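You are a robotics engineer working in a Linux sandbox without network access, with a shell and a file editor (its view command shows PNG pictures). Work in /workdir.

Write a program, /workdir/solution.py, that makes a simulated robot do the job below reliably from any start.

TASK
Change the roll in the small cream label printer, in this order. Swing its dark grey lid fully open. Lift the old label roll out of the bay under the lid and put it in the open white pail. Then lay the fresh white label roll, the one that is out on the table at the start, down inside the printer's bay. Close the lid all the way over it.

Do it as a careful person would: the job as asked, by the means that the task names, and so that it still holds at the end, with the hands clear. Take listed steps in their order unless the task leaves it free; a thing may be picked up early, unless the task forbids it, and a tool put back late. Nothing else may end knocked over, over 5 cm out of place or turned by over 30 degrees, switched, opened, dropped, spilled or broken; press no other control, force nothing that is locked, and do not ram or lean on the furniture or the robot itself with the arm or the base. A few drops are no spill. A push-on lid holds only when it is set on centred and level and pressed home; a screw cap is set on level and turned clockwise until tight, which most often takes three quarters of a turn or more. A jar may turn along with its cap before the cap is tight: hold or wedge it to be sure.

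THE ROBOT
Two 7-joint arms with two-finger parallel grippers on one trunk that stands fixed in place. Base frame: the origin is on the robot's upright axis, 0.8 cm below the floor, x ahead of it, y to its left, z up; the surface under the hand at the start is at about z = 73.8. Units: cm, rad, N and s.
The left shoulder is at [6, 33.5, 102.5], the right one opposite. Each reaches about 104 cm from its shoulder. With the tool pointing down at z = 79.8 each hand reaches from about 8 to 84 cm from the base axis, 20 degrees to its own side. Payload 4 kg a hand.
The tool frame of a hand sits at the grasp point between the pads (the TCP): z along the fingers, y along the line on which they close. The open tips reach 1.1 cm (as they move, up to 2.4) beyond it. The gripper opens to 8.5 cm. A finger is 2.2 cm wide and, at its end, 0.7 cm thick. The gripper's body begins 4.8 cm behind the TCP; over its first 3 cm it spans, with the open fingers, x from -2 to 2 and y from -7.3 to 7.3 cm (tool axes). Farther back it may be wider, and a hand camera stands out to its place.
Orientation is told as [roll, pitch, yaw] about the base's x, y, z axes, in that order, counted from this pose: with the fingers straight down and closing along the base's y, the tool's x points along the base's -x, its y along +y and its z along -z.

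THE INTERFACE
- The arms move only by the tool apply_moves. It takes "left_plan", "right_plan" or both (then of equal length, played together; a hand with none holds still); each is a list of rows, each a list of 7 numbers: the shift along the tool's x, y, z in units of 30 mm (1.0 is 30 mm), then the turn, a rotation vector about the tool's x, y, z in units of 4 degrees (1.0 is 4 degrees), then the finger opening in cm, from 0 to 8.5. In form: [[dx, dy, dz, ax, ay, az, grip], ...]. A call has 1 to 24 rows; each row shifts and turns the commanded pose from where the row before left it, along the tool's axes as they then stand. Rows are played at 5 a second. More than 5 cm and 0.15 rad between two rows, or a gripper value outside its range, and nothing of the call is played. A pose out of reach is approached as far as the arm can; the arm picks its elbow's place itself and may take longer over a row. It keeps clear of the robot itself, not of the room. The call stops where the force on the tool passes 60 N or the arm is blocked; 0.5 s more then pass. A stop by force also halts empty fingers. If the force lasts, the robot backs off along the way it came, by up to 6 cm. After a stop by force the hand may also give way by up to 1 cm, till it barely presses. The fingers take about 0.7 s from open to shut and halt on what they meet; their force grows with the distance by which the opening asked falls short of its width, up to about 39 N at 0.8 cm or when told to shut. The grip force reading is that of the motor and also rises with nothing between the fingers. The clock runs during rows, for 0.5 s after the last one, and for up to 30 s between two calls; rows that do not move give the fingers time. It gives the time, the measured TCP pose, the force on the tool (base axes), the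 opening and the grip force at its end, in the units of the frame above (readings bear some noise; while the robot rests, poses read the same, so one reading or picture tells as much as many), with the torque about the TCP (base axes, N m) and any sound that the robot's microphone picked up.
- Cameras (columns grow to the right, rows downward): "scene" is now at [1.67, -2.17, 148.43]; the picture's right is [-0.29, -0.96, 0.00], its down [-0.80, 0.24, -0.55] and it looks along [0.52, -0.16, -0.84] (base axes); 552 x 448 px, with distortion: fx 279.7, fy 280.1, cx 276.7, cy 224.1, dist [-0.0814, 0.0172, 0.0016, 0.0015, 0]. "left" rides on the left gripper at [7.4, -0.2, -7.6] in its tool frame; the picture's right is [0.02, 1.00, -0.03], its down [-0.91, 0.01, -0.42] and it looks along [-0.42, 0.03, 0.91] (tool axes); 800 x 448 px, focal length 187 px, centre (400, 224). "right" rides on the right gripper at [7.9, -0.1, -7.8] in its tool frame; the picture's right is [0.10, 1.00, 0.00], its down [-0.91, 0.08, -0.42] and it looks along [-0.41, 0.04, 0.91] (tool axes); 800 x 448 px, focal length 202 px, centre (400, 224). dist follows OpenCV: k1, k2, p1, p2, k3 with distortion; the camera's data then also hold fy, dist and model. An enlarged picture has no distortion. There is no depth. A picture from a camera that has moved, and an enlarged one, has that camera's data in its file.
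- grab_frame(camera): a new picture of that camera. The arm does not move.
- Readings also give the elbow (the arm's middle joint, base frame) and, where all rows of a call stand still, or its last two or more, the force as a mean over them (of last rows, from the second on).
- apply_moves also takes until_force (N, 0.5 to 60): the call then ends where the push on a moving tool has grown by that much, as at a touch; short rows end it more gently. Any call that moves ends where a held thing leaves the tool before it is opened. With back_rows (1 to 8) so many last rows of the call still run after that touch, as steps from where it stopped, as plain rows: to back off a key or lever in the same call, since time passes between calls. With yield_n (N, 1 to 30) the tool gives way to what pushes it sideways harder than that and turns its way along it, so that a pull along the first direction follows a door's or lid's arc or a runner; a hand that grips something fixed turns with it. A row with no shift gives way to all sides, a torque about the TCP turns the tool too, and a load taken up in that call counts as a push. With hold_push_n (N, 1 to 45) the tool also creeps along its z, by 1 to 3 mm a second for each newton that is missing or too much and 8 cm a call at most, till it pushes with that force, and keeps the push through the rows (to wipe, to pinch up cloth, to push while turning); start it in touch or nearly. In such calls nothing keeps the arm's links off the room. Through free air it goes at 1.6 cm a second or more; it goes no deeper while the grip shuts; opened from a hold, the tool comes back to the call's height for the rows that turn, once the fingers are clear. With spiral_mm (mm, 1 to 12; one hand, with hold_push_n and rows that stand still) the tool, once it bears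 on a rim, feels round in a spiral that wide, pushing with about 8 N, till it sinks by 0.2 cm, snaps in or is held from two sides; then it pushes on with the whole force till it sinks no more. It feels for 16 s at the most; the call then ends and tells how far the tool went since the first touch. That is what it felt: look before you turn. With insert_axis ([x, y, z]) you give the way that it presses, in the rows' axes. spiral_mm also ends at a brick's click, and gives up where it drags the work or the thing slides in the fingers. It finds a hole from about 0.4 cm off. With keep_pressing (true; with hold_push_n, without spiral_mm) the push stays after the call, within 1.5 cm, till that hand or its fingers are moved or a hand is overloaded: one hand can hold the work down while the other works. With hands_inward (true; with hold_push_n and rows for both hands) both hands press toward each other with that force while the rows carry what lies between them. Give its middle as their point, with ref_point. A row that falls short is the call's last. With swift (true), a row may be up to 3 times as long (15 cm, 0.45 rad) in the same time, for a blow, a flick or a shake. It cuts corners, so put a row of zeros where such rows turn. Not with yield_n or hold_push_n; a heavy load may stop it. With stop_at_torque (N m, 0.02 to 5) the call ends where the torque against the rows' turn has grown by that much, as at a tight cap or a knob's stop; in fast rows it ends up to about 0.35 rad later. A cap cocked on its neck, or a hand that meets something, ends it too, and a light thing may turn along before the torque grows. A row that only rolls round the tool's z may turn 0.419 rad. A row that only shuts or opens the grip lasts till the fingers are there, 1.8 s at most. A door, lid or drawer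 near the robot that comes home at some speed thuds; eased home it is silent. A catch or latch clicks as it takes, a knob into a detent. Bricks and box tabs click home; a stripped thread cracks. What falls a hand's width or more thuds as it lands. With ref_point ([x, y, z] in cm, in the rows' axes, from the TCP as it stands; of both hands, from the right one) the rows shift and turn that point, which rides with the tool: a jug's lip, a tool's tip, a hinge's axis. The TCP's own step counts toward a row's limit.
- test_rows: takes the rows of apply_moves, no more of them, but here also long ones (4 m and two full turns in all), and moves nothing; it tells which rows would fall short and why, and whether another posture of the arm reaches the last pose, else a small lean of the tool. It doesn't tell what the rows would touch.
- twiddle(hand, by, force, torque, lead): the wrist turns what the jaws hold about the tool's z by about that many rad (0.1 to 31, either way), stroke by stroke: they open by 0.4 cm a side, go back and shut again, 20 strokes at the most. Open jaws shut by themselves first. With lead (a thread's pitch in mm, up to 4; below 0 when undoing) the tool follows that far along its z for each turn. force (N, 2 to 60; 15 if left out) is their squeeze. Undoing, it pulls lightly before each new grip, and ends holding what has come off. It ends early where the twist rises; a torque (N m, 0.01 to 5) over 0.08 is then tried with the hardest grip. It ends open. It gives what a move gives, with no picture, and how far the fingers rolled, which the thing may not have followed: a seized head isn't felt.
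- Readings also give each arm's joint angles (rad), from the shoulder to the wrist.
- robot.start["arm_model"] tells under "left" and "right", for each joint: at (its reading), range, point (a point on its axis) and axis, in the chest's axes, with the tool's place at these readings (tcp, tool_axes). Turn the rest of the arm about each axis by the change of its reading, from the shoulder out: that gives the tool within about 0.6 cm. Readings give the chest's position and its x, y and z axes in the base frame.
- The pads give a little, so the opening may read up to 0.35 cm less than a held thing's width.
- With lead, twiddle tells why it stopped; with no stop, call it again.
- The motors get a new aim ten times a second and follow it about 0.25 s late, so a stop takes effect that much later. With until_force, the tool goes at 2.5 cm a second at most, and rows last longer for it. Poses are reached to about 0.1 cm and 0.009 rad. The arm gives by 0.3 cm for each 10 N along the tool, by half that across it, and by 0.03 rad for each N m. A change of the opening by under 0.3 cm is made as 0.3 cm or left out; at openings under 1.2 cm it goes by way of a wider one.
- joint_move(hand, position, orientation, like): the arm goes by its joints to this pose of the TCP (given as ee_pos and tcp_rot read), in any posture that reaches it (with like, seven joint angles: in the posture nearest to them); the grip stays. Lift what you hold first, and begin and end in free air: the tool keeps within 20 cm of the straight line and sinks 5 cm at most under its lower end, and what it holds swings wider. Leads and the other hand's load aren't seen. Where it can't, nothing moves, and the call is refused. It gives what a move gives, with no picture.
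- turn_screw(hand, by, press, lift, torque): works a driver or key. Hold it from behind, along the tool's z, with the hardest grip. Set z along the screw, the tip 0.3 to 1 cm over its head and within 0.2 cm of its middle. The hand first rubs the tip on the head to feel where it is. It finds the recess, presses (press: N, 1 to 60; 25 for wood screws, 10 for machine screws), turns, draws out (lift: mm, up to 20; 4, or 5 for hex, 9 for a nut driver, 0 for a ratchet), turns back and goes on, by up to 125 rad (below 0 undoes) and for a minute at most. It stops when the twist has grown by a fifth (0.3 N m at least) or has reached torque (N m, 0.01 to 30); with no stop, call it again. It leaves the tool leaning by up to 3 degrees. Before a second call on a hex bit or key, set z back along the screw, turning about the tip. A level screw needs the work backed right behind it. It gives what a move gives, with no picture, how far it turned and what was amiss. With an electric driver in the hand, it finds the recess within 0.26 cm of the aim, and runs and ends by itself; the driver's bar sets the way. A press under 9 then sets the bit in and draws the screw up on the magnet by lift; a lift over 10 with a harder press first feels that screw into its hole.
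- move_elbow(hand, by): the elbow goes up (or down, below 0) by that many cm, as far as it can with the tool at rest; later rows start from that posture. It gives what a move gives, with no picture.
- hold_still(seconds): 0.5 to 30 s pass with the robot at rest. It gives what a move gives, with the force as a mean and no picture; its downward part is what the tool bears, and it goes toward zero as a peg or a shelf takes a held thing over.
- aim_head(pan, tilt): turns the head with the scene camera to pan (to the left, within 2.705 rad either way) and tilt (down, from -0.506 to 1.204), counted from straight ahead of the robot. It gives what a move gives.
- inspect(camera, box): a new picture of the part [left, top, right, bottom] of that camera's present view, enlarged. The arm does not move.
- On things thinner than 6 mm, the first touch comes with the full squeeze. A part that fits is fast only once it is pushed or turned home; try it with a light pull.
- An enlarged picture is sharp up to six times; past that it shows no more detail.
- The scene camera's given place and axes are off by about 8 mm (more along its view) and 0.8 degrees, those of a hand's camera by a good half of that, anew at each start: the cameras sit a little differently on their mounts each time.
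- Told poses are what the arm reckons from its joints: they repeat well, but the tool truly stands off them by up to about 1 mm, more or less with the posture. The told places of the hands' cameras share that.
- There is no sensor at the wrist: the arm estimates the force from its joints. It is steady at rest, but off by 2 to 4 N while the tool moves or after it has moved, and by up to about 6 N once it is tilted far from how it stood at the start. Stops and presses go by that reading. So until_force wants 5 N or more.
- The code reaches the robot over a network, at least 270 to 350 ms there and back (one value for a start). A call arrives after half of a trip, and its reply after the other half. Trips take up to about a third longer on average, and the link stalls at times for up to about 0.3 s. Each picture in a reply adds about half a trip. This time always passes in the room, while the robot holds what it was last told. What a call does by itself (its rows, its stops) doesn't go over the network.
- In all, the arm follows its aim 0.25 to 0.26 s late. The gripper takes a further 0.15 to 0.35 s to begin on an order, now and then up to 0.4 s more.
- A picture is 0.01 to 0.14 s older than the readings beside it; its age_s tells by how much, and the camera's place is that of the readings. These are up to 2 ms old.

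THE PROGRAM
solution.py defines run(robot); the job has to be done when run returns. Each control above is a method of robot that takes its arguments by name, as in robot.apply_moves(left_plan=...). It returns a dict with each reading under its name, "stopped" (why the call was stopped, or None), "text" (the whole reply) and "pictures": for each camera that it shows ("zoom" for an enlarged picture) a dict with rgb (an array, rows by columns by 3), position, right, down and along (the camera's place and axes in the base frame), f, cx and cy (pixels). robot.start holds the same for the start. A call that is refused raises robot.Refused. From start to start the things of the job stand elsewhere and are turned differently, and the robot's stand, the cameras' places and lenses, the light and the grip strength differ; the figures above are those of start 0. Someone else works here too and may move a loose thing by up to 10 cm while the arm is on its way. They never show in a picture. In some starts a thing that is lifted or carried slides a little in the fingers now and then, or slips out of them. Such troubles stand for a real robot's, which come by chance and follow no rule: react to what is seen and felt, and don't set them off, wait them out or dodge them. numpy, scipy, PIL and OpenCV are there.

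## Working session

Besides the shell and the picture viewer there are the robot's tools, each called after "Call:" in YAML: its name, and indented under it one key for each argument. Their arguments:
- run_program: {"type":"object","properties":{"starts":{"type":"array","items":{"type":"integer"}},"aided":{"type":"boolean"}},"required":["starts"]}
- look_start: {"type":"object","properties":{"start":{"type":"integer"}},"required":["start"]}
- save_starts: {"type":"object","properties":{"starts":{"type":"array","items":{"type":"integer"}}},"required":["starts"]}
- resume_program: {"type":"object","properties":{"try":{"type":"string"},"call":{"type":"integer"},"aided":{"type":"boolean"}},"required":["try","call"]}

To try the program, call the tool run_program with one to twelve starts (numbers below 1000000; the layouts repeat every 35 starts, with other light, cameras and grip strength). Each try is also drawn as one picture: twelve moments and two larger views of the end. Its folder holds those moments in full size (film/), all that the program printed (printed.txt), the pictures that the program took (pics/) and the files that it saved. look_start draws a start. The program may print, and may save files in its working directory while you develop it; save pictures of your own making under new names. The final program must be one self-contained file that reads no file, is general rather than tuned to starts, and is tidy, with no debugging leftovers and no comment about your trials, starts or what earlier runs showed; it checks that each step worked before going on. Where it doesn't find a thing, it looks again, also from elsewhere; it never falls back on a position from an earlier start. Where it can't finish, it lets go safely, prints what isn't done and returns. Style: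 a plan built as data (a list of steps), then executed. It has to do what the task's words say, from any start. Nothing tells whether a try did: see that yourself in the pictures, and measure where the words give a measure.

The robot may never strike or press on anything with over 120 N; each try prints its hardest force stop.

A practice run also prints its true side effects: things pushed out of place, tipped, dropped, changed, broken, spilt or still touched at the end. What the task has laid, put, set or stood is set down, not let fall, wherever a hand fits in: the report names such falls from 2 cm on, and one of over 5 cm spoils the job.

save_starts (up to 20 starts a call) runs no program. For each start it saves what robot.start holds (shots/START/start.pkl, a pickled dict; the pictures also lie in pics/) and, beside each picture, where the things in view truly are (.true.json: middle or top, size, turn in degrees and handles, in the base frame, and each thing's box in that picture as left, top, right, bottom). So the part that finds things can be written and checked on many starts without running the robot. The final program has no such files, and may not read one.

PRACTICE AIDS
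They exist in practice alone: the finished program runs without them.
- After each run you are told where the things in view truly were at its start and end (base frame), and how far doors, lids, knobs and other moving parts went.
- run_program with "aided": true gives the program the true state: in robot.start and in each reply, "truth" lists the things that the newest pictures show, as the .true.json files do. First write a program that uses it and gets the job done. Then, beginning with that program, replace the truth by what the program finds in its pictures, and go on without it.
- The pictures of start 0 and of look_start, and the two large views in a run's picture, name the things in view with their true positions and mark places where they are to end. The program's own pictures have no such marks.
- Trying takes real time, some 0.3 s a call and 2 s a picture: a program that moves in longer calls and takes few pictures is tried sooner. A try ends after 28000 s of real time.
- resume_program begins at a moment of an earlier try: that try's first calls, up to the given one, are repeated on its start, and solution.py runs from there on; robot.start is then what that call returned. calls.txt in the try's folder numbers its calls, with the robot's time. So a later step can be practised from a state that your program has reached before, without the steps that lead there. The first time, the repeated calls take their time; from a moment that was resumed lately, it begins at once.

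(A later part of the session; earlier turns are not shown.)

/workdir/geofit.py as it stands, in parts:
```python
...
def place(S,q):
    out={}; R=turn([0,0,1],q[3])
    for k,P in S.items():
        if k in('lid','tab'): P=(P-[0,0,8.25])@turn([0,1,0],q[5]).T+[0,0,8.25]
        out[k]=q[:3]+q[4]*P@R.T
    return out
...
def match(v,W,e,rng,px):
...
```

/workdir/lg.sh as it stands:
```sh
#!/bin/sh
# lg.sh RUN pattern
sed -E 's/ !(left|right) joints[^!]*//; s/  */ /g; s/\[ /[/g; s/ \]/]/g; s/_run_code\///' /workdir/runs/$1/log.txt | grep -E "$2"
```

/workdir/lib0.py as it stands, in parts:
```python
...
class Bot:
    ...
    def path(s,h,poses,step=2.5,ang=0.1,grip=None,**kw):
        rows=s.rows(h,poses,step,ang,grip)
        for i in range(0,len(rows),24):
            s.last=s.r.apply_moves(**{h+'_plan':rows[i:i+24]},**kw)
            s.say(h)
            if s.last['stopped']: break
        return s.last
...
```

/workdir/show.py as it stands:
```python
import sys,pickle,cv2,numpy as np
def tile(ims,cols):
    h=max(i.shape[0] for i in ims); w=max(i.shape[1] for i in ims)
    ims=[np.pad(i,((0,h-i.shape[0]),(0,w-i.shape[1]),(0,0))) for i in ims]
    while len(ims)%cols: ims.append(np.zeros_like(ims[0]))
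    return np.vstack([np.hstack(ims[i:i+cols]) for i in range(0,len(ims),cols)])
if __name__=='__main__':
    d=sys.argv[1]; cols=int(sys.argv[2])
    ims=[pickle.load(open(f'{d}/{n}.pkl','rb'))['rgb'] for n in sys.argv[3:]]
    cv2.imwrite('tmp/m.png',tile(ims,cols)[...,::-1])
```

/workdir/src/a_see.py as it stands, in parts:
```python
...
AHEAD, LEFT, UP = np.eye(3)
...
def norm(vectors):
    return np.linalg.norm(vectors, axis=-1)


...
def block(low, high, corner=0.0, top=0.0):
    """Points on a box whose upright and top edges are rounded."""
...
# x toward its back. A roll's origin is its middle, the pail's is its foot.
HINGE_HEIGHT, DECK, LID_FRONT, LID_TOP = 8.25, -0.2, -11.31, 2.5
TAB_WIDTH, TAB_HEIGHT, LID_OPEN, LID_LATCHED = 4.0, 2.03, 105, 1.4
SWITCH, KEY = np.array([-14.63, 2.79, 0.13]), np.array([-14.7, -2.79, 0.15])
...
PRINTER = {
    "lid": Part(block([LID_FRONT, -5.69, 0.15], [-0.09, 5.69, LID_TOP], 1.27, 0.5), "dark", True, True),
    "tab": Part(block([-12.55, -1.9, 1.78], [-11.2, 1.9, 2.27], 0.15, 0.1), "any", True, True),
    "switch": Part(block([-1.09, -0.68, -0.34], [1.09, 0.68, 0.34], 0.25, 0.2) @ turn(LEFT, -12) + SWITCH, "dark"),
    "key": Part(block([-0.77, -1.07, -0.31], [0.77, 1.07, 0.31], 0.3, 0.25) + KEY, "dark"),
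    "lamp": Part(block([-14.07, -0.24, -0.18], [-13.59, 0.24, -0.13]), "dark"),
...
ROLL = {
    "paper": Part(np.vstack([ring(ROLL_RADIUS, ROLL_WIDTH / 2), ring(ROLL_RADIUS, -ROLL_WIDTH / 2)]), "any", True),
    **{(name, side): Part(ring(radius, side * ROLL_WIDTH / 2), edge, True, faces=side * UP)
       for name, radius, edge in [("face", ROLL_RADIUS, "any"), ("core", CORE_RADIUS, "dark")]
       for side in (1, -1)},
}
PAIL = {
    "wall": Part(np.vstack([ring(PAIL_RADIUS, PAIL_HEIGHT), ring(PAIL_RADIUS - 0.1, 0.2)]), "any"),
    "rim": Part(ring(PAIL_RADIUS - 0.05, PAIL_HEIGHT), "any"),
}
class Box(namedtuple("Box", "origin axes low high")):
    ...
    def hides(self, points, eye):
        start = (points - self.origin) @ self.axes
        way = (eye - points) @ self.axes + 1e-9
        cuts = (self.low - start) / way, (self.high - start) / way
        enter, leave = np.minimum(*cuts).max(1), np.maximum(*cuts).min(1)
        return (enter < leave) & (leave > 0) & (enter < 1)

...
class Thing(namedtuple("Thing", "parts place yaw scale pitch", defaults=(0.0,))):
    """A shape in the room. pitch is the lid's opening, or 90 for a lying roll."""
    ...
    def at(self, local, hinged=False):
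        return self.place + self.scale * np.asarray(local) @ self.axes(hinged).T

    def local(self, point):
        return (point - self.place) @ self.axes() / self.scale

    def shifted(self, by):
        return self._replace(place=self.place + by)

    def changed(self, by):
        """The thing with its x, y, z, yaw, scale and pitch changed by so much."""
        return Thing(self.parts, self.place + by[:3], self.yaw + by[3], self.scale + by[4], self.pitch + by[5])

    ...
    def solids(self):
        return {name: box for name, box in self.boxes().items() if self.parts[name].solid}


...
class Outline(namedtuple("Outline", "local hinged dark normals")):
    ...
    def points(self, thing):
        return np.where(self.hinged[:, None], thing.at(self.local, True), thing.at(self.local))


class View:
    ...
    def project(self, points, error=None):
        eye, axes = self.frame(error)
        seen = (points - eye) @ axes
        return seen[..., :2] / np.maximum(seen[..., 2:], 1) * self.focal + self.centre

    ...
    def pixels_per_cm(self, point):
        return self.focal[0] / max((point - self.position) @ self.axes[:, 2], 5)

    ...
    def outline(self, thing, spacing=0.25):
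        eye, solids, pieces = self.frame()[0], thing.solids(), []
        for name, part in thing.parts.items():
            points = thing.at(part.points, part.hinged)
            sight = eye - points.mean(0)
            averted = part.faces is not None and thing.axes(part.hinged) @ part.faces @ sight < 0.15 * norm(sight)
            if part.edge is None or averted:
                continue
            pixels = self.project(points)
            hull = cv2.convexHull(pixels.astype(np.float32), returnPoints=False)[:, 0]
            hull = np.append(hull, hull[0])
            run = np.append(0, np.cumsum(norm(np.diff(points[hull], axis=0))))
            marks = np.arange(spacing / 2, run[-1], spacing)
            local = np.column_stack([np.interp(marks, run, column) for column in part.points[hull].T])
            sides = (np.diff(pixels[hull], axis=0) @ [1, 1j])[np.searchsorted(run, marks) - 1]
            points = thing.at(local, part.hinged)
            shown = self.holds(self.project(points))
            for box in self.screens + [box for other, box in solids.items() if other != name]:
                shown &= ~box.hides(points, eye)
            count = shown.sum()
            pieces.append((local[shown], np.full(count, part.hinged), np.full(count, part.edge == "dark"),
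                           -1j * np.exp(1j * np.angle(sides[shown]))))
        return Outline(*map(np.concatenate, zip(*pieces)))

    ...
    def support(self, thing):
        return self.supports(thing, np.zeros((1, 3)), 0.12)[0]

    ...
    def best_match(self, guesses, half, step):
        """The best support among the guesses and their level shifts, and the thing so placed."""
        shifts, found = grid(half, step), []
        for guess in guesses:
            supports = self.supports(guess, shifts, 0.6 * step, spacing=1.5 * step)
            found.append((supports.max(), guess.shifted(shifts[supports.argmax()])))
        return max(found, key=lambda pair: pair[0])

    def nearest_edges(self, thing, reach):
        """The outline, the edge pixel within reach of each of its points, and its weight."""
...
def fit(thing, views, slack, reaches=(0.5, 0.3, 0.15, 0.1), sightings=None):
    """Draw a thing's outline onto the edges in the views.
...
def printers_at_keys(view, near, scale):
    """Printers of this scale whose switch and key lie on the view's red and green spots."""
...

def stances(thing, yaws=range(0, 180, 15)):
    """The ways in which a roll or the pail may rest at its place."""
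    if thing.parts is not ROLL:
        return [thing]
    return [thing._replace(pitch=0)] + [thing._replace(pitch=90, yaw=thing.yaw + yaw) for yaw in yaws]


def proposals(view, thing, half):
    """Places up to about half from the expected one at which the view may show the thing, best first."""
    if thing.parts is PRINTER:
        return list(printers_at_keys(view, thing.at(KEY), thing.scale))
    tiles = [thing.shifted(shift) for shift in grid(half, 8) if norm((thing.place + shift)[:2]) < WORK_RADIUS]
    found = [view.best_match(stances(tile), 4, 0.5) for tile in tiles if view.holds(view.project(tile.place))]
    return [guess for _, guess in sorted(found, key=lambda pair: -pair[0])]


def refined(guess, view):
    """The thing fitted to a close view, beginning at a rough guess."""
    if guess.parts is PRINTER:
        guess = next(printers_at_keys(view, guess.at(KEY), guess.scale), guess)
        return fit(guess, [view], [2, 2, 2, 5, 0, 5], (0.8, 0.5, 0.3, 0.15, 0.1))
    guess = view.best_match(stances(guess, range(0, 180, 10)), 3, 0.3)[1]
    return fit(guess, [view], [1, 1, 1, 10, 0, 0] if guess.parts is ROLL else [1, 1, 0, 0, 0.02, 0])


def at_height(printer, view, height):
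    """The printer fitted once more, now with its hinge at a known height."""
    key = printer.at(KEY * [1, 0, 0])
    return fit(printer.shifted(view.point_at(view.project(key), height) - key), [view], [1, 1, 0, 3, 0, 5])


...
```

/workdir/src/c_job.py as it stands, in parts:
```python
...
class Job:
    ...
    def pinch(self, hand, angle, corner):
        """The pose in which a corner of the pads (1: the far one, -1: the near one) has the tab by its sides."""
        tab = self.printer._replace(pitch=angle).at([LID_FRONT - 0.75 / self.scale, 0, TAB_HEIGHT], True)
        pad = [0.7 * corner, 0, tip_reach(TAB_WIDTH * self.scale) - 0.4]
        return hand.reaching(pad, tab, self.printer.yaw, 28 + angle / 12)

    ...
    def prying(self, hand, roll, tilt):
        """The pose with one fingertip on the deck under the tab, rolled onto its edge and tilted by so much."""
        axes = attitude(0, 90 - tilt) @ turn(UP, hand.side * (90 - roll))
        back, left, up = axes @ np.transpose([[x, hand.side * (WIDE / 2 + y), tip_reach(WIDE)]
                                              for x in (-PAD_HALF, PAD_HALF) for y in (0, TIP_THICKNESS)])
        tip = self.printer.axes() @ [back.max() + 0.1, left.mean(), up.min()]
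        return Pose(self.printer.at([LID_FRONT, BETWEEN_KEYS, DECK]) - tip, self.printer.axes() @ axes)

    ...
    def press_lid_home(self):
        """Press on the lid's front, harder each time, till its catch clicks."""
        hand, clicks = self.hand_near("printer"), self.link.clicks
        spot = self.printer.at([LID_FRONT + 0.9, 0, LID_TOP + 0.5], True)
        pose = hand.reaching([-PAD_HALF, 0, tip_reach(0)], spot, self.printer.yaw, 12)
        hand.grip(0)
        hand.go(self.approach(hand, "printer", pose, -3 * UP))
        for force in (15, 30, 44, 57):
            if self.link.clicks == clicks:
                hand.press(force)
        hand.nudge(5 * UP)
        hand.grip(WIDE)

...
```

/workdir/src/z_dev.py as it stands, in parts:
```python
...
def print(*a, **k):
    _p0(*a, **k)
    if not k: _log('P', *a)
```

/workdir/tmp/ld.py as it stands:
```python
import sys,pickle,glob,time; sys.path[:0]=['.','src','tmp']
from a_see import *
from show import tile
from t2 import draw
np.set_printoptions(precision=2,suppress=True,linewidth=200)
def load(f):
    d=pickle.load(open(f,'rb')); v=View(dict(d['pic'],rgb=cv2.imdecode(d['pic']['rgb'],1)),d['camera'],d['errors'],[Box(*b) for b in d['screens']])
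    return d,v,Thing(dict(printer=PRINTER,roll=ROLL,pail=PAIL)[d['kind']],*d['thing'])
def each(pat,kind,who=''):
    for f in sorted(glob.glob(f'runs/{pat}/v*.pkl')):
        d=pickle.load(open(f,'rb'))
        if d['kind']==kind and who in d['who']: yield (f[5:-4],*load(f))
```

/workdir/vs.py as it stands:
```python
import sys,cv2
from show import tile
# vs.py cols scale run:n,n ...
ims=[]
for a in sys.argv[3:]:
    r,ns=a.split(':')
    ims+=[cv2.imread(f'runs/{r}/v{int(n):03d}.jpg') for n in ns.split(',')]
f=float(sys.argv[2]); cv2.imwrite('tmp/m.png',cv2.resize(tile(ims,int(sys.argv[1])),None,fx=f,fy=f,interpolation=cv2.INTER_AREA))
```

```bash
cd /workdir && cat > rep.py <<'EOF'
import sys,re,glob,collections,numpy as np
# per-caller summary of supports and errors
D=collections.defaultdict(list)
for f in sorted(sum([glob.glob(f'runs/{p}/log.txt') for p in sys.argv[1:]],[])):
    for l in open(f):
        m=re.match(r'\d+ V (\d+) (\S+) (\w+) (\w+) sup (\S+) \[.*?\] yaw \S+ s \S+ p (\S+)(?: err \[(.*?)\])?',l)
        if m:
            e=np.array(m[7].split(),float) if m[7] else np.zeros(3)
            D[(m[4],m[2][-32:],m[3]=='scene')].append((float(m[5]),np.hypot(*e[:2]),abs(e[2]),f[5:-8].replace('_start',':')+'/'+m[1]))
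for k,v in sorted(D.items()):
    v.sort(); w=max(v,key=lambda x:x[1])
    print(k[0],k[1],len(v),'low',[(x[0],x[3]) for x in v[:2]],'med %.2f'%np.median([x[0] for x in v]),'xy %.2f/%.2f'%(np.median([x[1] for x in v]),w[1]),w[3],'z %.2f'%max(x[2] for x in v))
EOF
python3 rep.py '018*'; ./lg.sh 018_start4 'V .*roll sup' | cut -c1-170
```

```text
pail find/look/sight 17 low [(0.45, '018:14/28'), (0.54, '018:14/27')] med 0.96 xy 0.13/0.72 018:14/28 z 0.24
pail set_in_pail/approach/confirmed 6 low [(0.87, '018:10/33'), (0.92, '018:4/29')] med 0.95 xy 0.16/0.25 018:7/28 z 0.19
pail spot/sweep/sight 6 low [(0.88, '018:16/15'), (0.89, '018:10/15')] med 0.93 xy 0.12/0.32 018:10/15 z 0.19
printer _run_code/measure_printer/sight 36 low [(0.87, '018:7/6'), (0.88, '018:4/6')] med 0.92 xy 0.79/2.12 018:10/3 z 3.17
printer find/look/sight 63 low [(0.57, '018:4/49'), (0.71, '018:4/50')] med 0.91 xy 0.09/0.17 018:32/43 z 0.16
printer lay_in_bay/approach/confirmed 6 low [(0.95, '018:10/42'), (0.96, '018:16/40')] med 0.96 xy 0.05/0.12 018:14/40 z 0.16
printer measure_printer/sweep/sight 6 low [(0.88, '018:10/1'), (0.89, '018:7/1')] med 0.90 xy 3.81/5.85 018:10/1 z 4.88
printer n_code/measure_printer/<genexpr> 36 low [(0.87, '018:7/13'), (0.87, '018:16/10')] med 0.92 xy 0.05/0.07 018:14/14 z 0.16
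printer n_code/measure_printer/<genexpr> 6 low [(0.89, '018:10/8'), (0.9, '018:16/8')] med 0.91 xy 0.05/0.07 018:14/8 z 0.16
printer ress_lid_home/approach/confirmed 6 low [(0.96, '018:10/50'), (0.96, '018:7/45')] med 0.96 xy 0.07/0.13 018:14/48 z 0.16
printer swing/approach/confirmed 24 low [(0.5, '018:32/42'), (0.57, '018:14/44')] med 0.86 xy 0.07/0.21 018:16/44 z 0.16
printer unlatch_lid/approach/confirmed 6 low [(0.86, '018:10/23'), (0.86, '018:32/19')] med 0.88 xy 0.14/0.30 018:4/18 z 0.16
roll esh_roll_is_in_bay/seen_in/sight 6 low [(0.75, '018:16/43'), (0.9, '018:7/40')] med 0.92 xy 0.19/0.51 018:16/43 z 0.73
roll find/look/sight 19 low [(0.87, '018:32/36'), (0.88, '018:4/36')] med 0.95 xy 0.06/0.15 018:14/29 z 0.28
roll lay_in_bay/regauge/confirmed 6 low [(0.67, '018:4/45'), (0.88, '018:14/41')] med 0.90 xy 0.10/0.38 018:4/45 z 1.04
roll ld_roll_is_in_pail/seen_in/sight 8 low [(0.62, '018:4/34'), (0.64, '018:4/32')] med 0.87 xy 0.16/2.35 018:4/34 z 1.19
roll set_in_pail/regauge/confirmed 6 low [(0.97, '018:32/30'), (0.97, '018:10/34')] med 0.97 xy 0.07/0.13 018:14/32 z 0.28
roll spot/sweep/sight 16 low [(0.13, '018:14/16'), (0.26, '018:10/16')] med 0.52 xy 7.27/72.90 018:10/19 z 2.33
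roll take/approach/confirmed 12 low [(0.73, '018:32/37'), (0.87, '018:10/41')] med 0.90 xy 0.08/0.14 018:4/43 z 0.32
roll tip_over/approach/confirmed 6 low [(0.85, '018:32/35'), (0.88, '018:10/39')] med 0.91 xy 0.12/0.19 018:10/39 z 0.25
71 V 16 spot/sweep/sight scene roll sup 0.93 [28.6 16. 81.6] yaw -1.4 s 1.048 p 0.0 err [0.04 -0.05 0.05] 85.0 0
186 V 27 find/look/sight right roll sup 0.90 [72.2 -1.6 83.7] yaw 83.4 s 1.048 p 90.0 err [-0.02 0.03 0.2] -7.0 90
191 V 28 take/approach/confirmed right roll sup 0.88 [72.2 -1.5 83.7] yaw 83.3 s 1.048 p 90.0 err [-0.03 0.06 0.17] -7.0 90
209 V 30 set_in_pail/regauge/confirmed right roll sup 0.98 [32.3 -29. 98.9] yaw -85.1 s 1.048 p 90.0 err [-0.01 0.02 0.22] -175.0 90
232 V 32 old_roll_is_in_pail/seen_in/sight right roll sup 0.64 [30.3 -29.2 82.2] yaw 98.5 s 1.048 p 90.0 err [-2.29 -0.29 -0.16] -175.0 90
238 V 34 old_roll_is_in_pail/seen_in/sight right roll sup 0.62 [30.3 -29.2 82.1] yaw 99.9 s 1.048 p 90.0 err [-2.33 -0.31 -0.28] -175.0 90
245 V 36 find/look/sight right roll sup 0.88 [32.7 -28.9 82.7] yaw -85.0 s 1.048 p 90.0 err [0.08 -0.03 0.27] -175.0 90
250 V 38 old_roll_is_in_pail/seen_in/sight right roll sup 0.66 [31. -29.2 83.6] yaw 95.4 s 1.048 p 90.0 err [-1.62 -0.25 1.19] -175.0 90
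267 V 40 find/look/sight left roll sup 0.96 [28.7 16.1 81.7] yaw 2.8 s 1.048 p 0.0 err [0.07 -0.05 0.17] 85.0 0
275 V 41 tip_over/approach/confirmed left roll sup 0.91 [28.6 16.3 81.7] yaw 1.9 s 1.048 p 0.0 err [0.03 0.15 0.19] 85.0 0
298 V 42 find/look/sight left roll sup 0.90 [29.1 16.2 82.2] yaw 270.1 s 1.048 p 90.0 err [0.08 -0.1 0.18] 180.0 90
303 V 43 take/approach/confirmed left roll sup 0.95 [29.1 16.2 82.2] yaw 270.0 s 1.048 p 90.0 err [0.11 -0.08 0.18] 180.0 90
321 V 45 lay_in_bay/regauge/confirmed left roll sup 0.67 [72.3 -2. 93.2] yaw -96.5 s 1.048 p 90.0 err [-0.02 -0.38 1.04] 174.0 90
349 V 47 fresh_roll_is_in_bay/seen_in/sight right roll sup 0.95 [72.5 -1.7 83.7] yaw 83.3 s 1.048 p 90.0 err [-0.16 -0.06 0.18] 173.0 90
```

```bash
cd /workdir && python3 vs.py 3 0.62 018_start4:32,45,49,50 018_start32:42,37 018_start14:44,27,28
```

```text
(no output)
```

View /workdir/tmp/m.png

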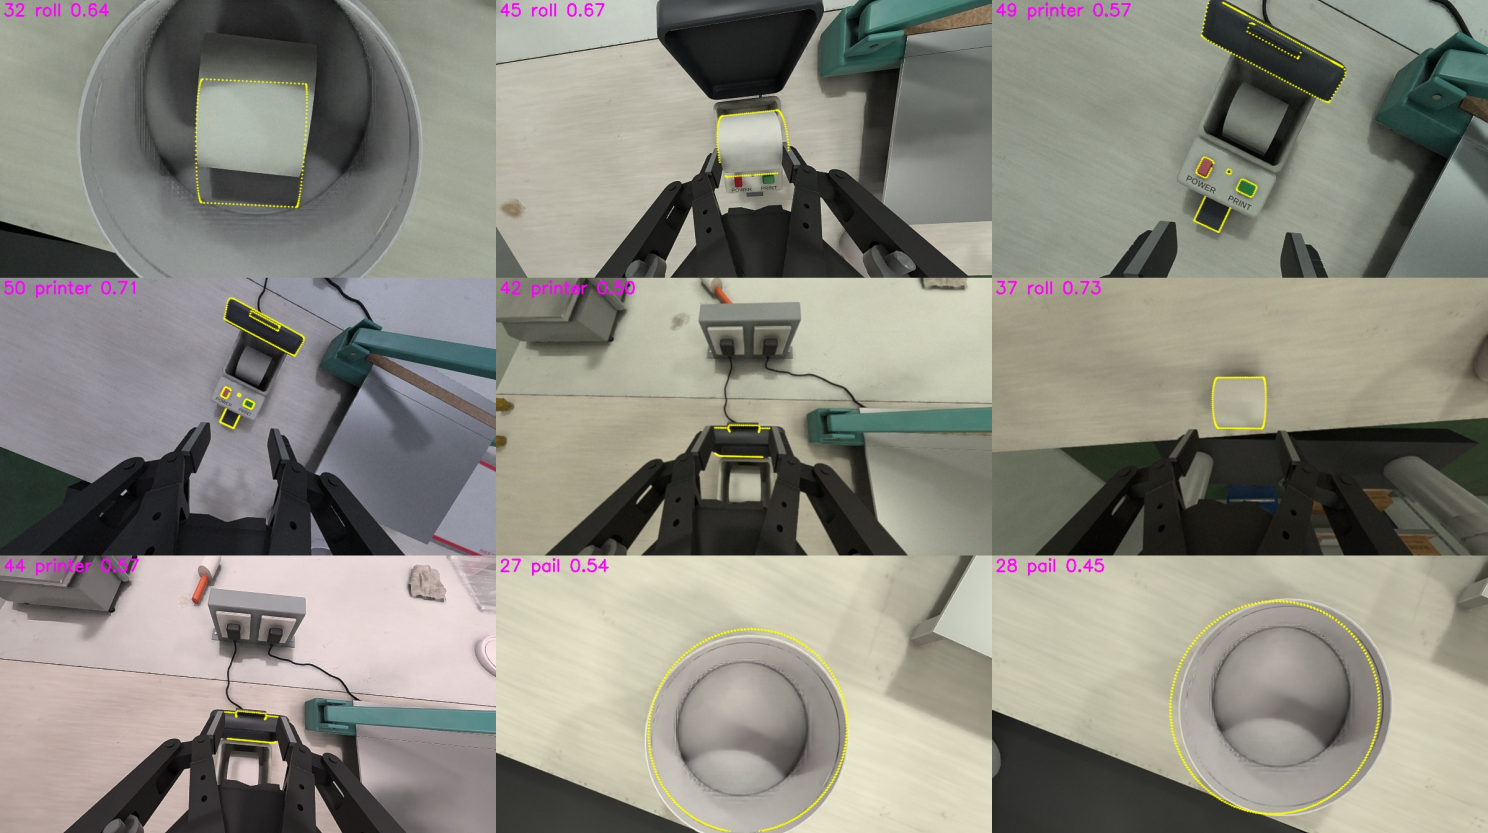

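```bash
cd /workdir && ./lg.sh 018_start14 'V .*pail sup' | cut -c1-150; cat > tmp/t6.py <<'EOF'
from ld import *
for n,d,v,t in each('018_start14','pail','find'):
    x=[x for x in d['truth'] if x['name']=='small pail'][0]
    tr=Thing(PAIL,np.append(x['centre'][:2],t.place[2]),0,1.065)
    f=fit(tr,[v],[1,1,0,0,.02,0],(0.3,.15,.1))
    b=v.best_match([tr],3,0.3)
    print(n,'was %.2f'%d['sup'],'true %.2f'%v.support(tr),'coarse %.2f'%v.best_match([tr],0,.3)[0],'fit %.2f'%v.support(f),f.place-tr.place,f.scale,'wide %.2f'%b[0],b[1].place-tr.place, v.grain)
for n,d,v,t in each('018_start4','roll','seen_in'):
    x=min([x for x in d['truth'] if x['name']=='label roll'],key=lambda x:norm(t.place-x['centre']))
    tr=Thing(ROLL,np.array(x['centre']),x['yaw']+90,t.scale,90)
    print(n,[round(float(v.best_match([tr._replace(yaw=tr.yaw+a)],.6,.3)[0]),2) for a in (0,2.5,5)],v.best_match([t],.6,.3)[0])
EOF
python3 tmp/t6.py
```

```text
66 V 15 spot/sweep/sight scene pail sup 0.96 [33.7 -7.5 81.3] yaw 0.0 s 1.049 p 0.0 err [0.07 0.02 -0.19] 170.0 0
167 V 26 find/look/sight right pail sup 0.84 [33.3 -7.7 81.3] yaw 0.0 s 1.050 p 0.0 err [-0.3 -0.16 -0.19] 170.0 0
167 V 27 find/look/sight right pail sup 0.54 [34.3 -7.4 81.3] yaw 0.0 s 1.042 p 0.0 err [0.67 0.05 -0.24] 170.0 0
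167 V 28 find/look/sight right pail sup 0.45 [33.3 -6.9 81.3] yaw 0.0 s 1.055 p 0.0 err [-0.32 0.64 -0.15] 170.0 0
193 V 31 set_in_pail/approach/confirmed right pail sup 0.96 [33.6 -7.5 81.3] yaw 0.0 s 1.050 p 0.0 err [0.01 -0.02 -0.19] 170.0 0
218 V 33 find/look/sight right pail sup 0.98 [33.6 -7.5 81.3] yaw 0.0 s 1.057 p 0.0 err [-0.04 -0.13 -0.14] 170.0 0
018_start14/v026 was 0.84 true 0.96 coarse 0.97 fit 0.97 [-0.02 -0.04  0.  ] 1.0635156465299889 wide 0.97 [0. 0. 0.] 0.9358328104019166
018_start14/v027 was 0.54 true 0.97 coarse 0.97 fit 0.97 [-0.01 -0.03  0.  ] 1.0633064404295587 wide 0.97 [0. 0. 0.] 0.9958807110786438
018_start14/v028 was 0.45 true 0.97 coarse 0.97 fit 0.97 [-0.04 -0.04  0.  ] 1.063658313651876 wide 0.97 [0. 0. 0.] 0.8967477679252625
018_start14/v033 was 0.98 true 0.96 coarse 0.97 fit 0.97 [-0.06 -0.03  0.  ] 1.062930575032159 wide 0.97 [0. 0. 0.] 0.9893194913864136
018_start4/v032 [0.88, 0.76, 0.61] 0.70468485
018_start4/v034 [0.88, 0.76, 0.61] 0.66868985
018_start4/v038 [0.89, 0.8, 0.62] 0.71790564
018_start4/v047 [0.93, 0.88, 0.72] 0.9550135
```

```bash
cd /workdir && cat > tmp/t7.py <<'EOF'
from ld import *
import collections
R=collections.defaultdict(list)
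rng=np.random.default_rng(0)
for n,d,v,t in each(sys.argv[1],'printer'):
    if 'measure' in d['who']: continue
    x=[x for x in d['truth'] if x['name']=='printer lid']
    if not x: continue
    x=x[0]; g=t.shifted(np.append(rng.normal(0,.3,2),0))
    if 'confirmed' in d['who']:
        f=fit(v.best_match([g],1.2,.3)[1],[v],[1,1,0,0,0,0],(.3,.15,.1))
    else:
        f=at_height(refined(g,v),v,t.place[2])
    R[d['who']].append((round(float(v.support(f)),2),norm((f.place-x['pivot'])[:2]),f.pitch-x['now'],n))
for k,r in R.items():
    r.sort(); a=np.array([x[:3] for x in r]); print(k,len(r),[(x[0],x[3]) for x in r[:3]],'med',np.median(abs(a),0),'max',abs(a).max(0), r[abs(a[:,2]).argmax()][3])
EOF
python3 tmp/t7.py '018*'; python3 - <<'EOF'
import sys; sys.path.insert(0,'/workdir/tmp'); from ed import *
sub('a', "stances(guess, range(0, 180, 10)), 3, 0.3)", "stances(guess, 4), 3, 0.3)")
sub('a', "def stances(thing, yaws=range(0, 180, 15)):", "def stances(thing, yaw_step):")
sub('a', "for yaw in yaws]", "for yaw in range(0, 180, yaw_step)]")
sub('a', "stances(tile), 4", "stances(tile, 12), 4")
sub('a', "else [1, 1, 0, 0, 0.02, 0])", "else [1, 1, 0, 0, 0, 0])")
sub('a', '''0.15, 0.1), "any", True, True),''', '''0.15, 0.1), "dark", True, True),''')
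sub('a', '''            count = shown.sum()
''', '''            if name == "tab":  # it doesn't stand out against the lid behind it
                shown &= ~solids["lid"].hides(points, 2 * points - eye)
            count = shown.sum()
''')
EOF
echo; python3 tmp/t7.py '018*'
```

```text
find/look/sight 63 [(0.57, '018_start4/v049'), (0.71, '018_start4/v050'), (0.71, '018_start4/v051')] med [0.91 0.09 0.48] max [0.96 0.18 1.65] 018_start10/v028
unlatch_lid/approach/confirmed 6 [(0.86, '018_start32/v019'), (0.87, '018_start7/v018'), (0.88, '018_start4/v018')] med [0.89 0.15 0.1 ] max [0.93 0.3  0.41] 018_start4/v018
swing/approach/confirmed 24 [(0.51, '018_start32/v042'), (0.51, '018_start14/v044'), (0.55, '018_start16/v044')] med [0.86 0.09 0.48] max [0.92 0.44 1.58] 018_start10/v046
lay_in_bay/approach/confirmed 6 [(0.95, '018_start10/v042'), (0.96, '018_start16/v040'), (0.96, '018_start32/v038')] med [0.96 0.05 1.21] max [0.97 0.13 1.6 ] 018_start10/v042
press_lid_home/approach/confirmed 6 [(0.96, '018_start10/v050'), (0.96, '018_start7/v045'), (0.96, '018_start32/v046')] med [0.96 0.07 0.43] max [0.97 0.14 1.21] 018_start7/v045

find/look/sight 63 [(0.76, '018_start4/v049'), (0.76, '018_start10/v026'), (0.77, '018_start4/v050')] med [0.9  0.09 0.51] max [0.96 0.34 2.19] 018_start4/v049
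unlatch_lid/approach/confirmed 6 [(0.83, '018_start7/v018'), (0.86, '018_start4/v018'), (0.88, '018_start10/v023')] med [0.89 0.15 0.1 ] max [0.92 0.29 0.41] 018_start4/v018
swing/approach/confirmed 24 [(0.51, '018_start32/v042'), (0.6, '018_start14/v044'), (0.61, '018_start4/v048')] med [0.9  0.09 0.48] max [0.92 0.79 1.58] 018_start10/v046
lay_in_bay/approach/confirmed 6 [(0.96, '018_start16/v040'), (0.96, '018_start32/v038'), (0.96, '018_start7/v037')] med [0.96 0.05 1.21] max [0.98 0.13 1.6 ] 018_start10/v042
press_lid_home/approach/confirmed 6 [(0.96, '018_start10/v050'), (0.96, '018_start7/v045'), (0.96, '018_start32/v046')] med [0.96 0.07 0.43] max [0.97 0.14 1.21] 018_start7/v045
```

```bash
cd /workdir && cat > tmp/t8.py <<'EOF'
from ld import *
import a_see
V=[]
for n,d,v,t in each('01[018]*','printer'):
    if 'measure_printer/s' in d['who'] or d['camera']=='scene': continue
    x=[x for x in d['truth'] if x['name']=='printer lid']
    if x: V.append((v,t._replace(pitch=x[0]['now']),n))
V=V[::2]; print(len(V))
p0=np.array([-11.31,5.69,.15,-.09,2.5,1.27,.5,-12.55,1.9,1.78,2.27])
def parts(p): return dict(lid=block([p[0],-p[1],p[2]],[p[3],p[1],p[4]],p[5],p[6]),tab=block([p[7],-p[8],p[9]],[-11.2,p[8],p[10]],.15,.1))
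p=p0.copy()
for it in range(3):
    Q=parts(p)
    for k in Q: PRINTER[k]=PRINTER[k]._replace(points=Q[k])
    pts=np.vstack(list(Q.values()))
    J3=np.stack([(np.vstack(list(parts(p+.01*e).values()))-pts)/.01 for e in np.eye(len(p))],-1)
    H=np.eye(len(p))*1; g=np.zeros(len(p)); ss=[]
    for i,(v,t,n) in enumerate(V):
        t=fit(t,[v],[.3,.3,.1,1,0,0],(.15,.1)); 
        o,px,w=v.nearest_edges(t,.2); k=v.pixels_per_cm(t.place)
        def gap(o,t): return ((v.project(o.points(t))@[1,1j]-px)*o.normals.conj()).real/k
        r=gap(o,t); D=norm(o.local[:,None]-pts); idx=D.argmin(1)
        J=np.stack([(gap(o._replace(local=o.local+.01*J3[idx,:,j]*o.hinged[:,None]),t)-r)/.01 for j in range(len(p))]+[(gap(o,t.changed(.01*e))-r)/.01 for e in np.eye(6)[:4]],1)
        W=w**2/(1+(r/.08)**2); A=J.T@(W[:,None]*J); b=J.T@(W*r); m=len(p); A[m:,m:]+=np.diag([1,1,5,.1])
        K=A[:m,m:]@np.linalg.inv(A[m:,m:]); H+=A[:m,:m]-K@A[m:,:m]; g+=b[:m]-K@b[m:]; ss.append(np.median(abs(r[o.hinged])))
    p-=np.linalg.solve(H,g); print(p, np.mean(ss))
EOF
python3 tmp/t8.py
```

```text
159
[-11.26   5.7    0.13  -0.1    2.55   1.23   0.58 -12.61   1.95   1.8    2.28] 0.018746601917700372
[-11.23   5.7    0.13  -0.11   2.58   1.2    0.64 -12.62   1.97   1.81   2.3 ] 0.013308776555628876
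[-11.21   5.7    0.12  -0.11   2.6    1.18   0.68 -12.63   1.97   1.81   2.31] 0.012919958444293297
```

```bash
cd /workdir && sed -i 's/^p0=.*/p0=np.array([-11.2,5.7,.12,-.11,2.62,1.16,.72,-12.63,1.97,1.81,2.31])/; s/V=V\[::2\]/V=V[1::2]/; s/for it in range(3)/for it in range(4)/' tmp/t8.py && python3 tmp/t8.py
```

```text
158
[-11.19   5.7    0.11  -0.12   2.62   1.14   0.72 -12.62   1.97   1.79   2.32] 0.014307491203766816
[-11.18   5.7    0.1   -0.12   2.62   1.13   0.72 -12.62   1.97   1.77   2.33] 0.01587626174485182
[-11.17   5.69   0.1   -0.12   2.62   1.12   0.72 -12.62   1.97   1.75   2.34] 0.01605864734880388
[-11.17   5.69   0.1   -0.12   2.63   1.12   0.72 -12.62   1.97   1.73   2.35] 0.01678760662191217
```

```bash
cd /workdir && python3 - <<'EOF'
import sys; sys.path.insert(0,'/workdir/tmp'); from ed import *
sub('a', "8.25, -0.2, -11.31, 2.5", "8.25, -0.2, -11.2, 2.62")
sub('a', "block([LID_FRONT, -5.69, 0.15], [-0.09, 5.69, LID_TOP], 1.27, 0.5)", "block([LID_FRONT, -5.7, 0.11], [-0.11, 5.7, LID_TOP], 1.15, 0.72)")
sub('a', "block([-12.55, -1.9, 1.78], [-11.2, 1.9, 2.27], 0.15, 0.1)", "block([-12.62, -1.97, 1.8], [-11.1, 1.97, 2.31], 0.15, 0.1)")
sub('c', "back.max() + 0.1,", "back.max() + 0.15,")
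sub('c', "LID_FRONT - 0.75 / self.scale", "LID_FRONT - 0.85 / self.scale")
sub('c', "[LID_FRONT + 0.9, 0, LID_TOP + 0.5]", "[LID_FRONT + 0.9, 0, LID_TOP + 0.4]")
EOF
python3 tmp/t7.py '01[018]*'
```

```text
find/look/sight 147 [(0.82, '011_start19/v025'), (0.84, '011_start17/v042'), (0.84, '011_start17/v021')] med [0.92 0.09 0.44] max [ 0.96  0.23 12.01] 011_start19/v025
swing/approach/confirmed 59 [(0.46, '018_start14/v044'), (0.56, '011_start17/v041'), (0.58, '011_start15/v055')] med [0.9  0.07 0.42] max [0.94 0.91 1.58] 018_start10/v046
lay_in_bay/approach/confirmed 10 [(0.92, '018_start7/v037'), (0.93, '018_start16/v040'), (0.95, '018_start10/v042')] med [0.96 0.14 1.11] max [0.98 0.2  1.6 ] 018_start10/v042
press_lid_home/approach/confirmed 11 [(0.96, '011_start19/v050'), (0.96, '011_start17/v045'), (0.97, '018_start10/v050')] med [0.97 0.04 0.46] max [0.98 0.11 2.16] 010_start3/v049
unlatch_lid/approach/confirmed 6 [(0.84, '018_start7/v018'), (0.85, '018_start4/v018'), (0.88, '018_start16/v021')] med [0.88 0.16 0.1 ] max [0.91 0.3  0.41] 018_start4/v018
```

```bash
cd /workdir && cat > tmp/t6.py <<'EOF'
from ld import *
E=[]; ims=[]
for n,d,v,t in each('01[018]*','printer','find/look'):
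    x=[x for x in d['truth'] if x['name']=='printer lid'][0]
    f=at_height(refined(t,v),v,t.place[2]); e=f.pitch-x['now']; E.append((x['now'],e))
    if abs(e)>1.6:
        print(n,x['now'],t.pitch,f.pitch,v.support(f),v.support(f._replace(pitch=x['now'])), next(printers_at_keys(v,t.at(KEY),t.scale)).pitch)
        im=v.rgb.copy()
        for u in v.project(v.outline(f).points(f)): cv2.circle(im, tuple(np.round(u*16).astype(int)), 16, (255, 255, 0), -1, cv2.LINE_AA, 4)
        ims.append(im[...,::-1])
E=np.array(E)
for a,b in [(-1,1),(1,30),(30,80),(100,106)]:
    e=E[(E[:,0]>a)&(E[:,0]<=b),1]; print(a,b,len(e),e.mean().round(2),e.min().round(2),e.max().round(2))
cv2.imwrite('tmp/m.png',cv2.resize(tile(ims[:2],2),None,fx=.7,fy=.7))
EOF
python3 tmp/t6.py
```

```text
010_start3/v048 5.8 7.959782586970367 8.263952552513011 0.88238317 0.8820221 12.5
011_start19/v025 105.0 104.4594528040285 92.98680425795017 0.8170954 0.9403182 92.5
-1 1 60 0.67 0.2 1.11
1 30 23 0.82 0.0 2.46
30 80 24 -0.31 -0.95 -0.08
100 106 40 -0.41 -12.01 0.56
```

View /workdir/tmp/m.png

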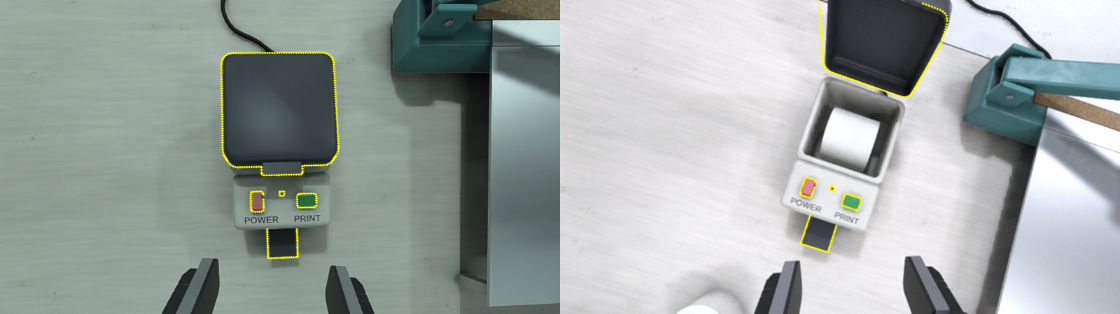

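```bash
cd /workdir && for s in 4 7 32 14 10 16; do ./lg.sh 018_start$s 'V .*find.*printer' | sed 's/.* p \([-0-9.]*\) .*lid \(.*\)/\1(\2)/' | tr '\n' ' '; echo; done; ./lg.sh 018_start10 'M .*swing' | cut -c1-130 | head -20
```

```text
-0.4(-0.0) 7.6(7.0) 53.4(53.6) 53.6(53.6) 103.7(105.0) 103.7(105.0) 103.7(105.0) 103.8(105.0) 54.5(55.1) 55.4(55.1) 55.5(55.1) 8.4(8.5) -0.4(-0.0) 
-0.1(-0.0) 7.4(7.0) 54.1(54.6) 104.0(105.0) 103.9(105.0) 103.9(105.0) 103.9(105.0) 53.7(54.0) 9.0(7.8) 0.1(-0.0) 
0.2(-0.0) 5.9(5.8) 54.5(54.6) 104.0(105.0) 103.9(105.0) 103.9(105.0) 103.7(105.0) 56.9(57.3) 11.4(11.2) 0.2(-0.0) 
-0.1(-0.0) 2.6(2.5) 54.2(54.5) 103.7(105.0) 103.7(105.0) 103.7(105.0) 103.7(105.0) 53.8(54.3) 8.7(8.1) 0.1(-0.0) 
-0.0(-0.0) 3.0(2.5) 55.7(55.2) 103.3(105.0) 103.4(105.0) 103.4(105.0) 103.4(105.0) 55.4(56.0) 7.6(7.2) 0.2(-0.0) 
0.0(-0.0) 2.7(2.5) 54.5(55.0) 104.2(105.0) 104.1(105.0) 104.1(105.0) 104.2(105.0) 53.9(54.4) 8.8(8.3) 0.3(-0.0) 
142 M swing/park/travel l [52. 52. 115.2] F [0 2 -1] w 8.51 0 q [-0.7 0.4 -0.5 1.1 0.1 1.5 0.3]
144 M swing/park/unwind l [52. 52. 115.] F [0 0 0] w 8.51 0 q [-0.6 0.3 -0.2 1.1 0. 1.5 0.4]
145 M raise_lid/swing/grip r [52. -52. 115.] F [1 2 0] w 5.74 0 q [-0.4 0.3 0. 1.1 -0.1 1.5 0.4]
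149 M swing/approach/travel r [68.4 -0.8 97.4] F [-2 2 0] w 5.74 0 q [0.6 0.7 0. 1.1 0.4 0.9 -0.9]
151 M swing/approach/go r [68.3 -0.8 97.5] F [-1 2 0] w 5.74 0 q [0.6 0.7 0. 1.1 0.4 0.9 -0.9]
153 M raise_lid/swing/go r [69.9 -0.9 94.4] F [-2 3 -1] w 5.74 0 q [0.6 0.8 0. 1.1 0.4 0.9 -0.9]
155 M swing/seize/grip r [69.9 -1. 94.4] F [0 4 0] w 4.29 49 q [0.6 0.8 0. 1.1 0.4 0.9 -0.9]
160 M raise_lid/swing r [76.9 -1.7 103.3] F [-5 0 -2] w 4.29 49 q [0.6 0.8 0.1 0.8 0.4 1. -0.8]
161 M raise_lid/swing/grip r [76.9 -1.7 103.2] F [-1 2 0] w 5.7 0 q [0.6 0.8 0.1 0.8 0.4 1. -0.8]
163 M raise_lid/swing/nudge r [75.4 -1.5 106.2] F [0 2 1] w 5.7 0 q [0.6 0.8 0.1 0.8 0.4 1.1 -0.8]
168 M raise_lid/swing/grip r [63.8 -3.5 108.5] F [-2 0 2] w 5.7 0 q [0.4 0.5 -0.2 1.1 0.3 1.1 -0.4]
170 M swing/approach/travel r [76.6 -1.8 107.] F [-2 4 -1] w 5.7 0 q [0.6 0.8 0.1 0.8 0.4 1.1 -0.8]
171 M swing/approach/go r [76.5 -1.7 107.1] F [0 3 0] w 5.7 0 q [0.6 0.8 0.1 0.8 0.4 1. -0.8]
174 M raise_lid/swing/go r [78. -1.9 104.1] F [-1 2 -2] w 5.7 0 q [0.6 0.8 0.1 0.8 0.4 1. -0.8]
175 M swing/seize/grip r [77.9 -1.8 104.1] F [-1 3 0] w 4.29 50 q [0.6 0.8 0.1 0.8 0.4 1. -0.8]
180 M raise_lid/swing r [88.5 -2.9 103.8] F [-7 3 3] w 4.29 49 q [0.6 1. 0.3 0.8 0.6 0.6 -1.]
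183 M raise_lid/swing/grip r [88.6 -3. 103.7] F [-2 2 1] w 5.74 0 q [0.6 1. 0.3 0.8 0.6 0.6 -1.]
184 M raise_lid/swing/nudge r [87.2 -2.8 106.5] F [1 2 0] w 5.74 0 q [0.6 0.9 0.3 0.8 0.6 0.7 -1.]
344 M lower_lid/swing/grip r [63.9 -3.8 108.4] F [-1 2 2] w 5.7 0 q [0.4 0.5 -0.2 1.1 0.3 1.1 -0.4]
346 M swing/approach/travel r [86.8 -2.8 107.] F [-1 2 1] w 5.7 0 q [0.6 0.9 0.2 0.8 0.5 0.7 -0.9]
```

```bash
cd /workdir && cat > tmp/t6.py <<'EOF'
from ld import *
rng=np.random.default_rng(1)
def conf(v,t,drops):
    slack=[1,1,.5,5,0,0]
    F=[fit(v.best_match([t.shifted(-d*UP)],1.2,.3)[1],[v],slack,(.2,.1)) for d in drops]
    return max(F,key=v.support)
for n,d,v,t in each('01[018]*','roll','regauge'):
    x=min([x for x in d['truth'] if x['name']=='label roll'],key=lambda x:norm(t.place-x['centre']))
    tr=Thing(ROLL,np.array(x['centre']),x['yaw']+90,t.scale,90)
    o=[]
    for up in (0.1,.8,1.6):
        f=conf(v,tr.shifted(up*UP+rng.normal(0,.1,3)),(0,.6,1.2,1.8)); o+=['%.2f'%v.support(f),f.place-tr.place]
    print(n,'was %.2f'%d['sup'],'true %.2f'%v.support(tr),*o)
EOF
python3 tmp/t6.py
```

```text
010_start19/v029 was 0.95 true 0.90 0.96 [ 0.1  -0.16  0.21] 0.96 [ 0.1  -0.16  0.22] 0.96 [ 0.08 -0.16  0.19]
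010_start3/v033 was 0.94 true 0.96 0.95 [-0.02  0.01  0.07] 0.95 [-0.01  0.01  0.11] 0.96 [-0.02  0.01  0.09]
010_start3/v041 was 0.96 true 0.95 0.96 [0.03 0.05 0.06] 0.96 [0.03 0.06 0.08] 0.96 [0.03 0.06 0.08]
011_start15/v035 was 0.97 true 0.73 0.97 [-0.07  0.01  0.24] 0.98 [-0.06  0.02  0.27] 0.98 [-0.07  0.01  0.26]
011_start15/v052 was 0.94 true 0.68 0.93 [-0.1  -0.08  0.29] 0.94 [-0.09 -0.1   0.35] 0.93 [-0.08 -0.09  0.41]
011_start17/v029 was 0.98 true 0.66 0.98 [ 0.13 -0.01  0.18] 0.98 [ 0.17 -0.    0.2 ] 0.98 [ 0.15 -0.01  0.21]
011_start17/v038 was 0.90 true 0.72 0.90 [0.06 0.1  0.21] 0.90 [0.07 0.12 0.12] 0.90 [0.   0.17 0.11]
011_start19/v031 was 0.96 true 0.79 0.96 [ 0.06 -0.1   0.26] 0.96 [ 0.07 -0.09  0.26] 0.96 [ 0.05 -0.09  0.24]
011_start19/v040 was 0.89 true 0.82 0.89 [-0.03  0.03  0.27] 0.89 [-0.03  0.03  0.27] 0.89 [-0.02  0.03  0.26]
018_start10/v034 was 0.97 true 0.97 0.96 [-0.05  0.02  0.04] 0.97 [-0.04  0.01  0.04] 0.97 [-0.05  0.01  0.06]
018_start10/v043 was 0.93 true 0.86 0.93 [-0.09  0.01  0.13] 0.93 [-0.08 -0.01  0.17] 0.93 [-0.07  0.    0.09]
018_start14/v032 was 0.97 true 0.87 0.96 [-0.11 -0.04  0.01] 0.96 [-0.13 -0.05 -0.  ] 0.96 [-0.13 -0.04 -0.02]
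018_start14/v041 was 0.88 true 0.86 0.89 [-0.07 -0.09 -0.06] 0.89 [-0.07 -0.07 -0.04] 0.89 [-0.06 -0.07 -0.03]
018_start16/v032 was 0.98 true 0.95 0.98 [0.06 0.05 0.13] 0.98 [0.08 0.04 0.2 ] 0.98 [0.08 0.03 0.18]
018_start16/v041 was 0.94 true 0.92 0.94 [-0.05 -0.03  0.15] 0.94 [-0.05 -0.03  0.16] 0.94 [-0.05 -0.03  0.16]
018_start32/v030 was 0.97 true 0.96 0.97 [-0.05 -0.03  0.08] 0.97 [-0.02 -0.    0.11] 0.97 [0.   0.02 0.19]
018_start32/v039 was 0.91 true 0.80 0.91 [-0.01  0.1   0.2 ] 0.91 [-0.01  0.1   0.2 ] 0.91 [-0.    0.09  0.21]
018_start4/v030 was 0.98 true 0.91 0.98 [-0.01  0.02  0.21] 0.98 [-0.01  0.03  0.21] 0.98 [-0.01  0.03  0.22]
018_start4/v045 was 0.67 true 0.86 0.95 [ 0.04 -0.12  0.13] 0.95 [ 0.02 -0.12  0.1 ] 0.95 [ 0.04 -0.11  0.11]
018_start7/v029 was 0.97 true 0.79 0.97 [-0.11  0.01  0.26] 0.97 [-0.1   0.02  0.26] 0.97 [-0.1   0.01  0.28]
018_start7/v038 was 0.89 true 0.79 0.90 [-0.12  0.01  0.12] 0.90 [-0.12  0.04  0.18] 0.89 [-0.11  0.06  0.23]
```

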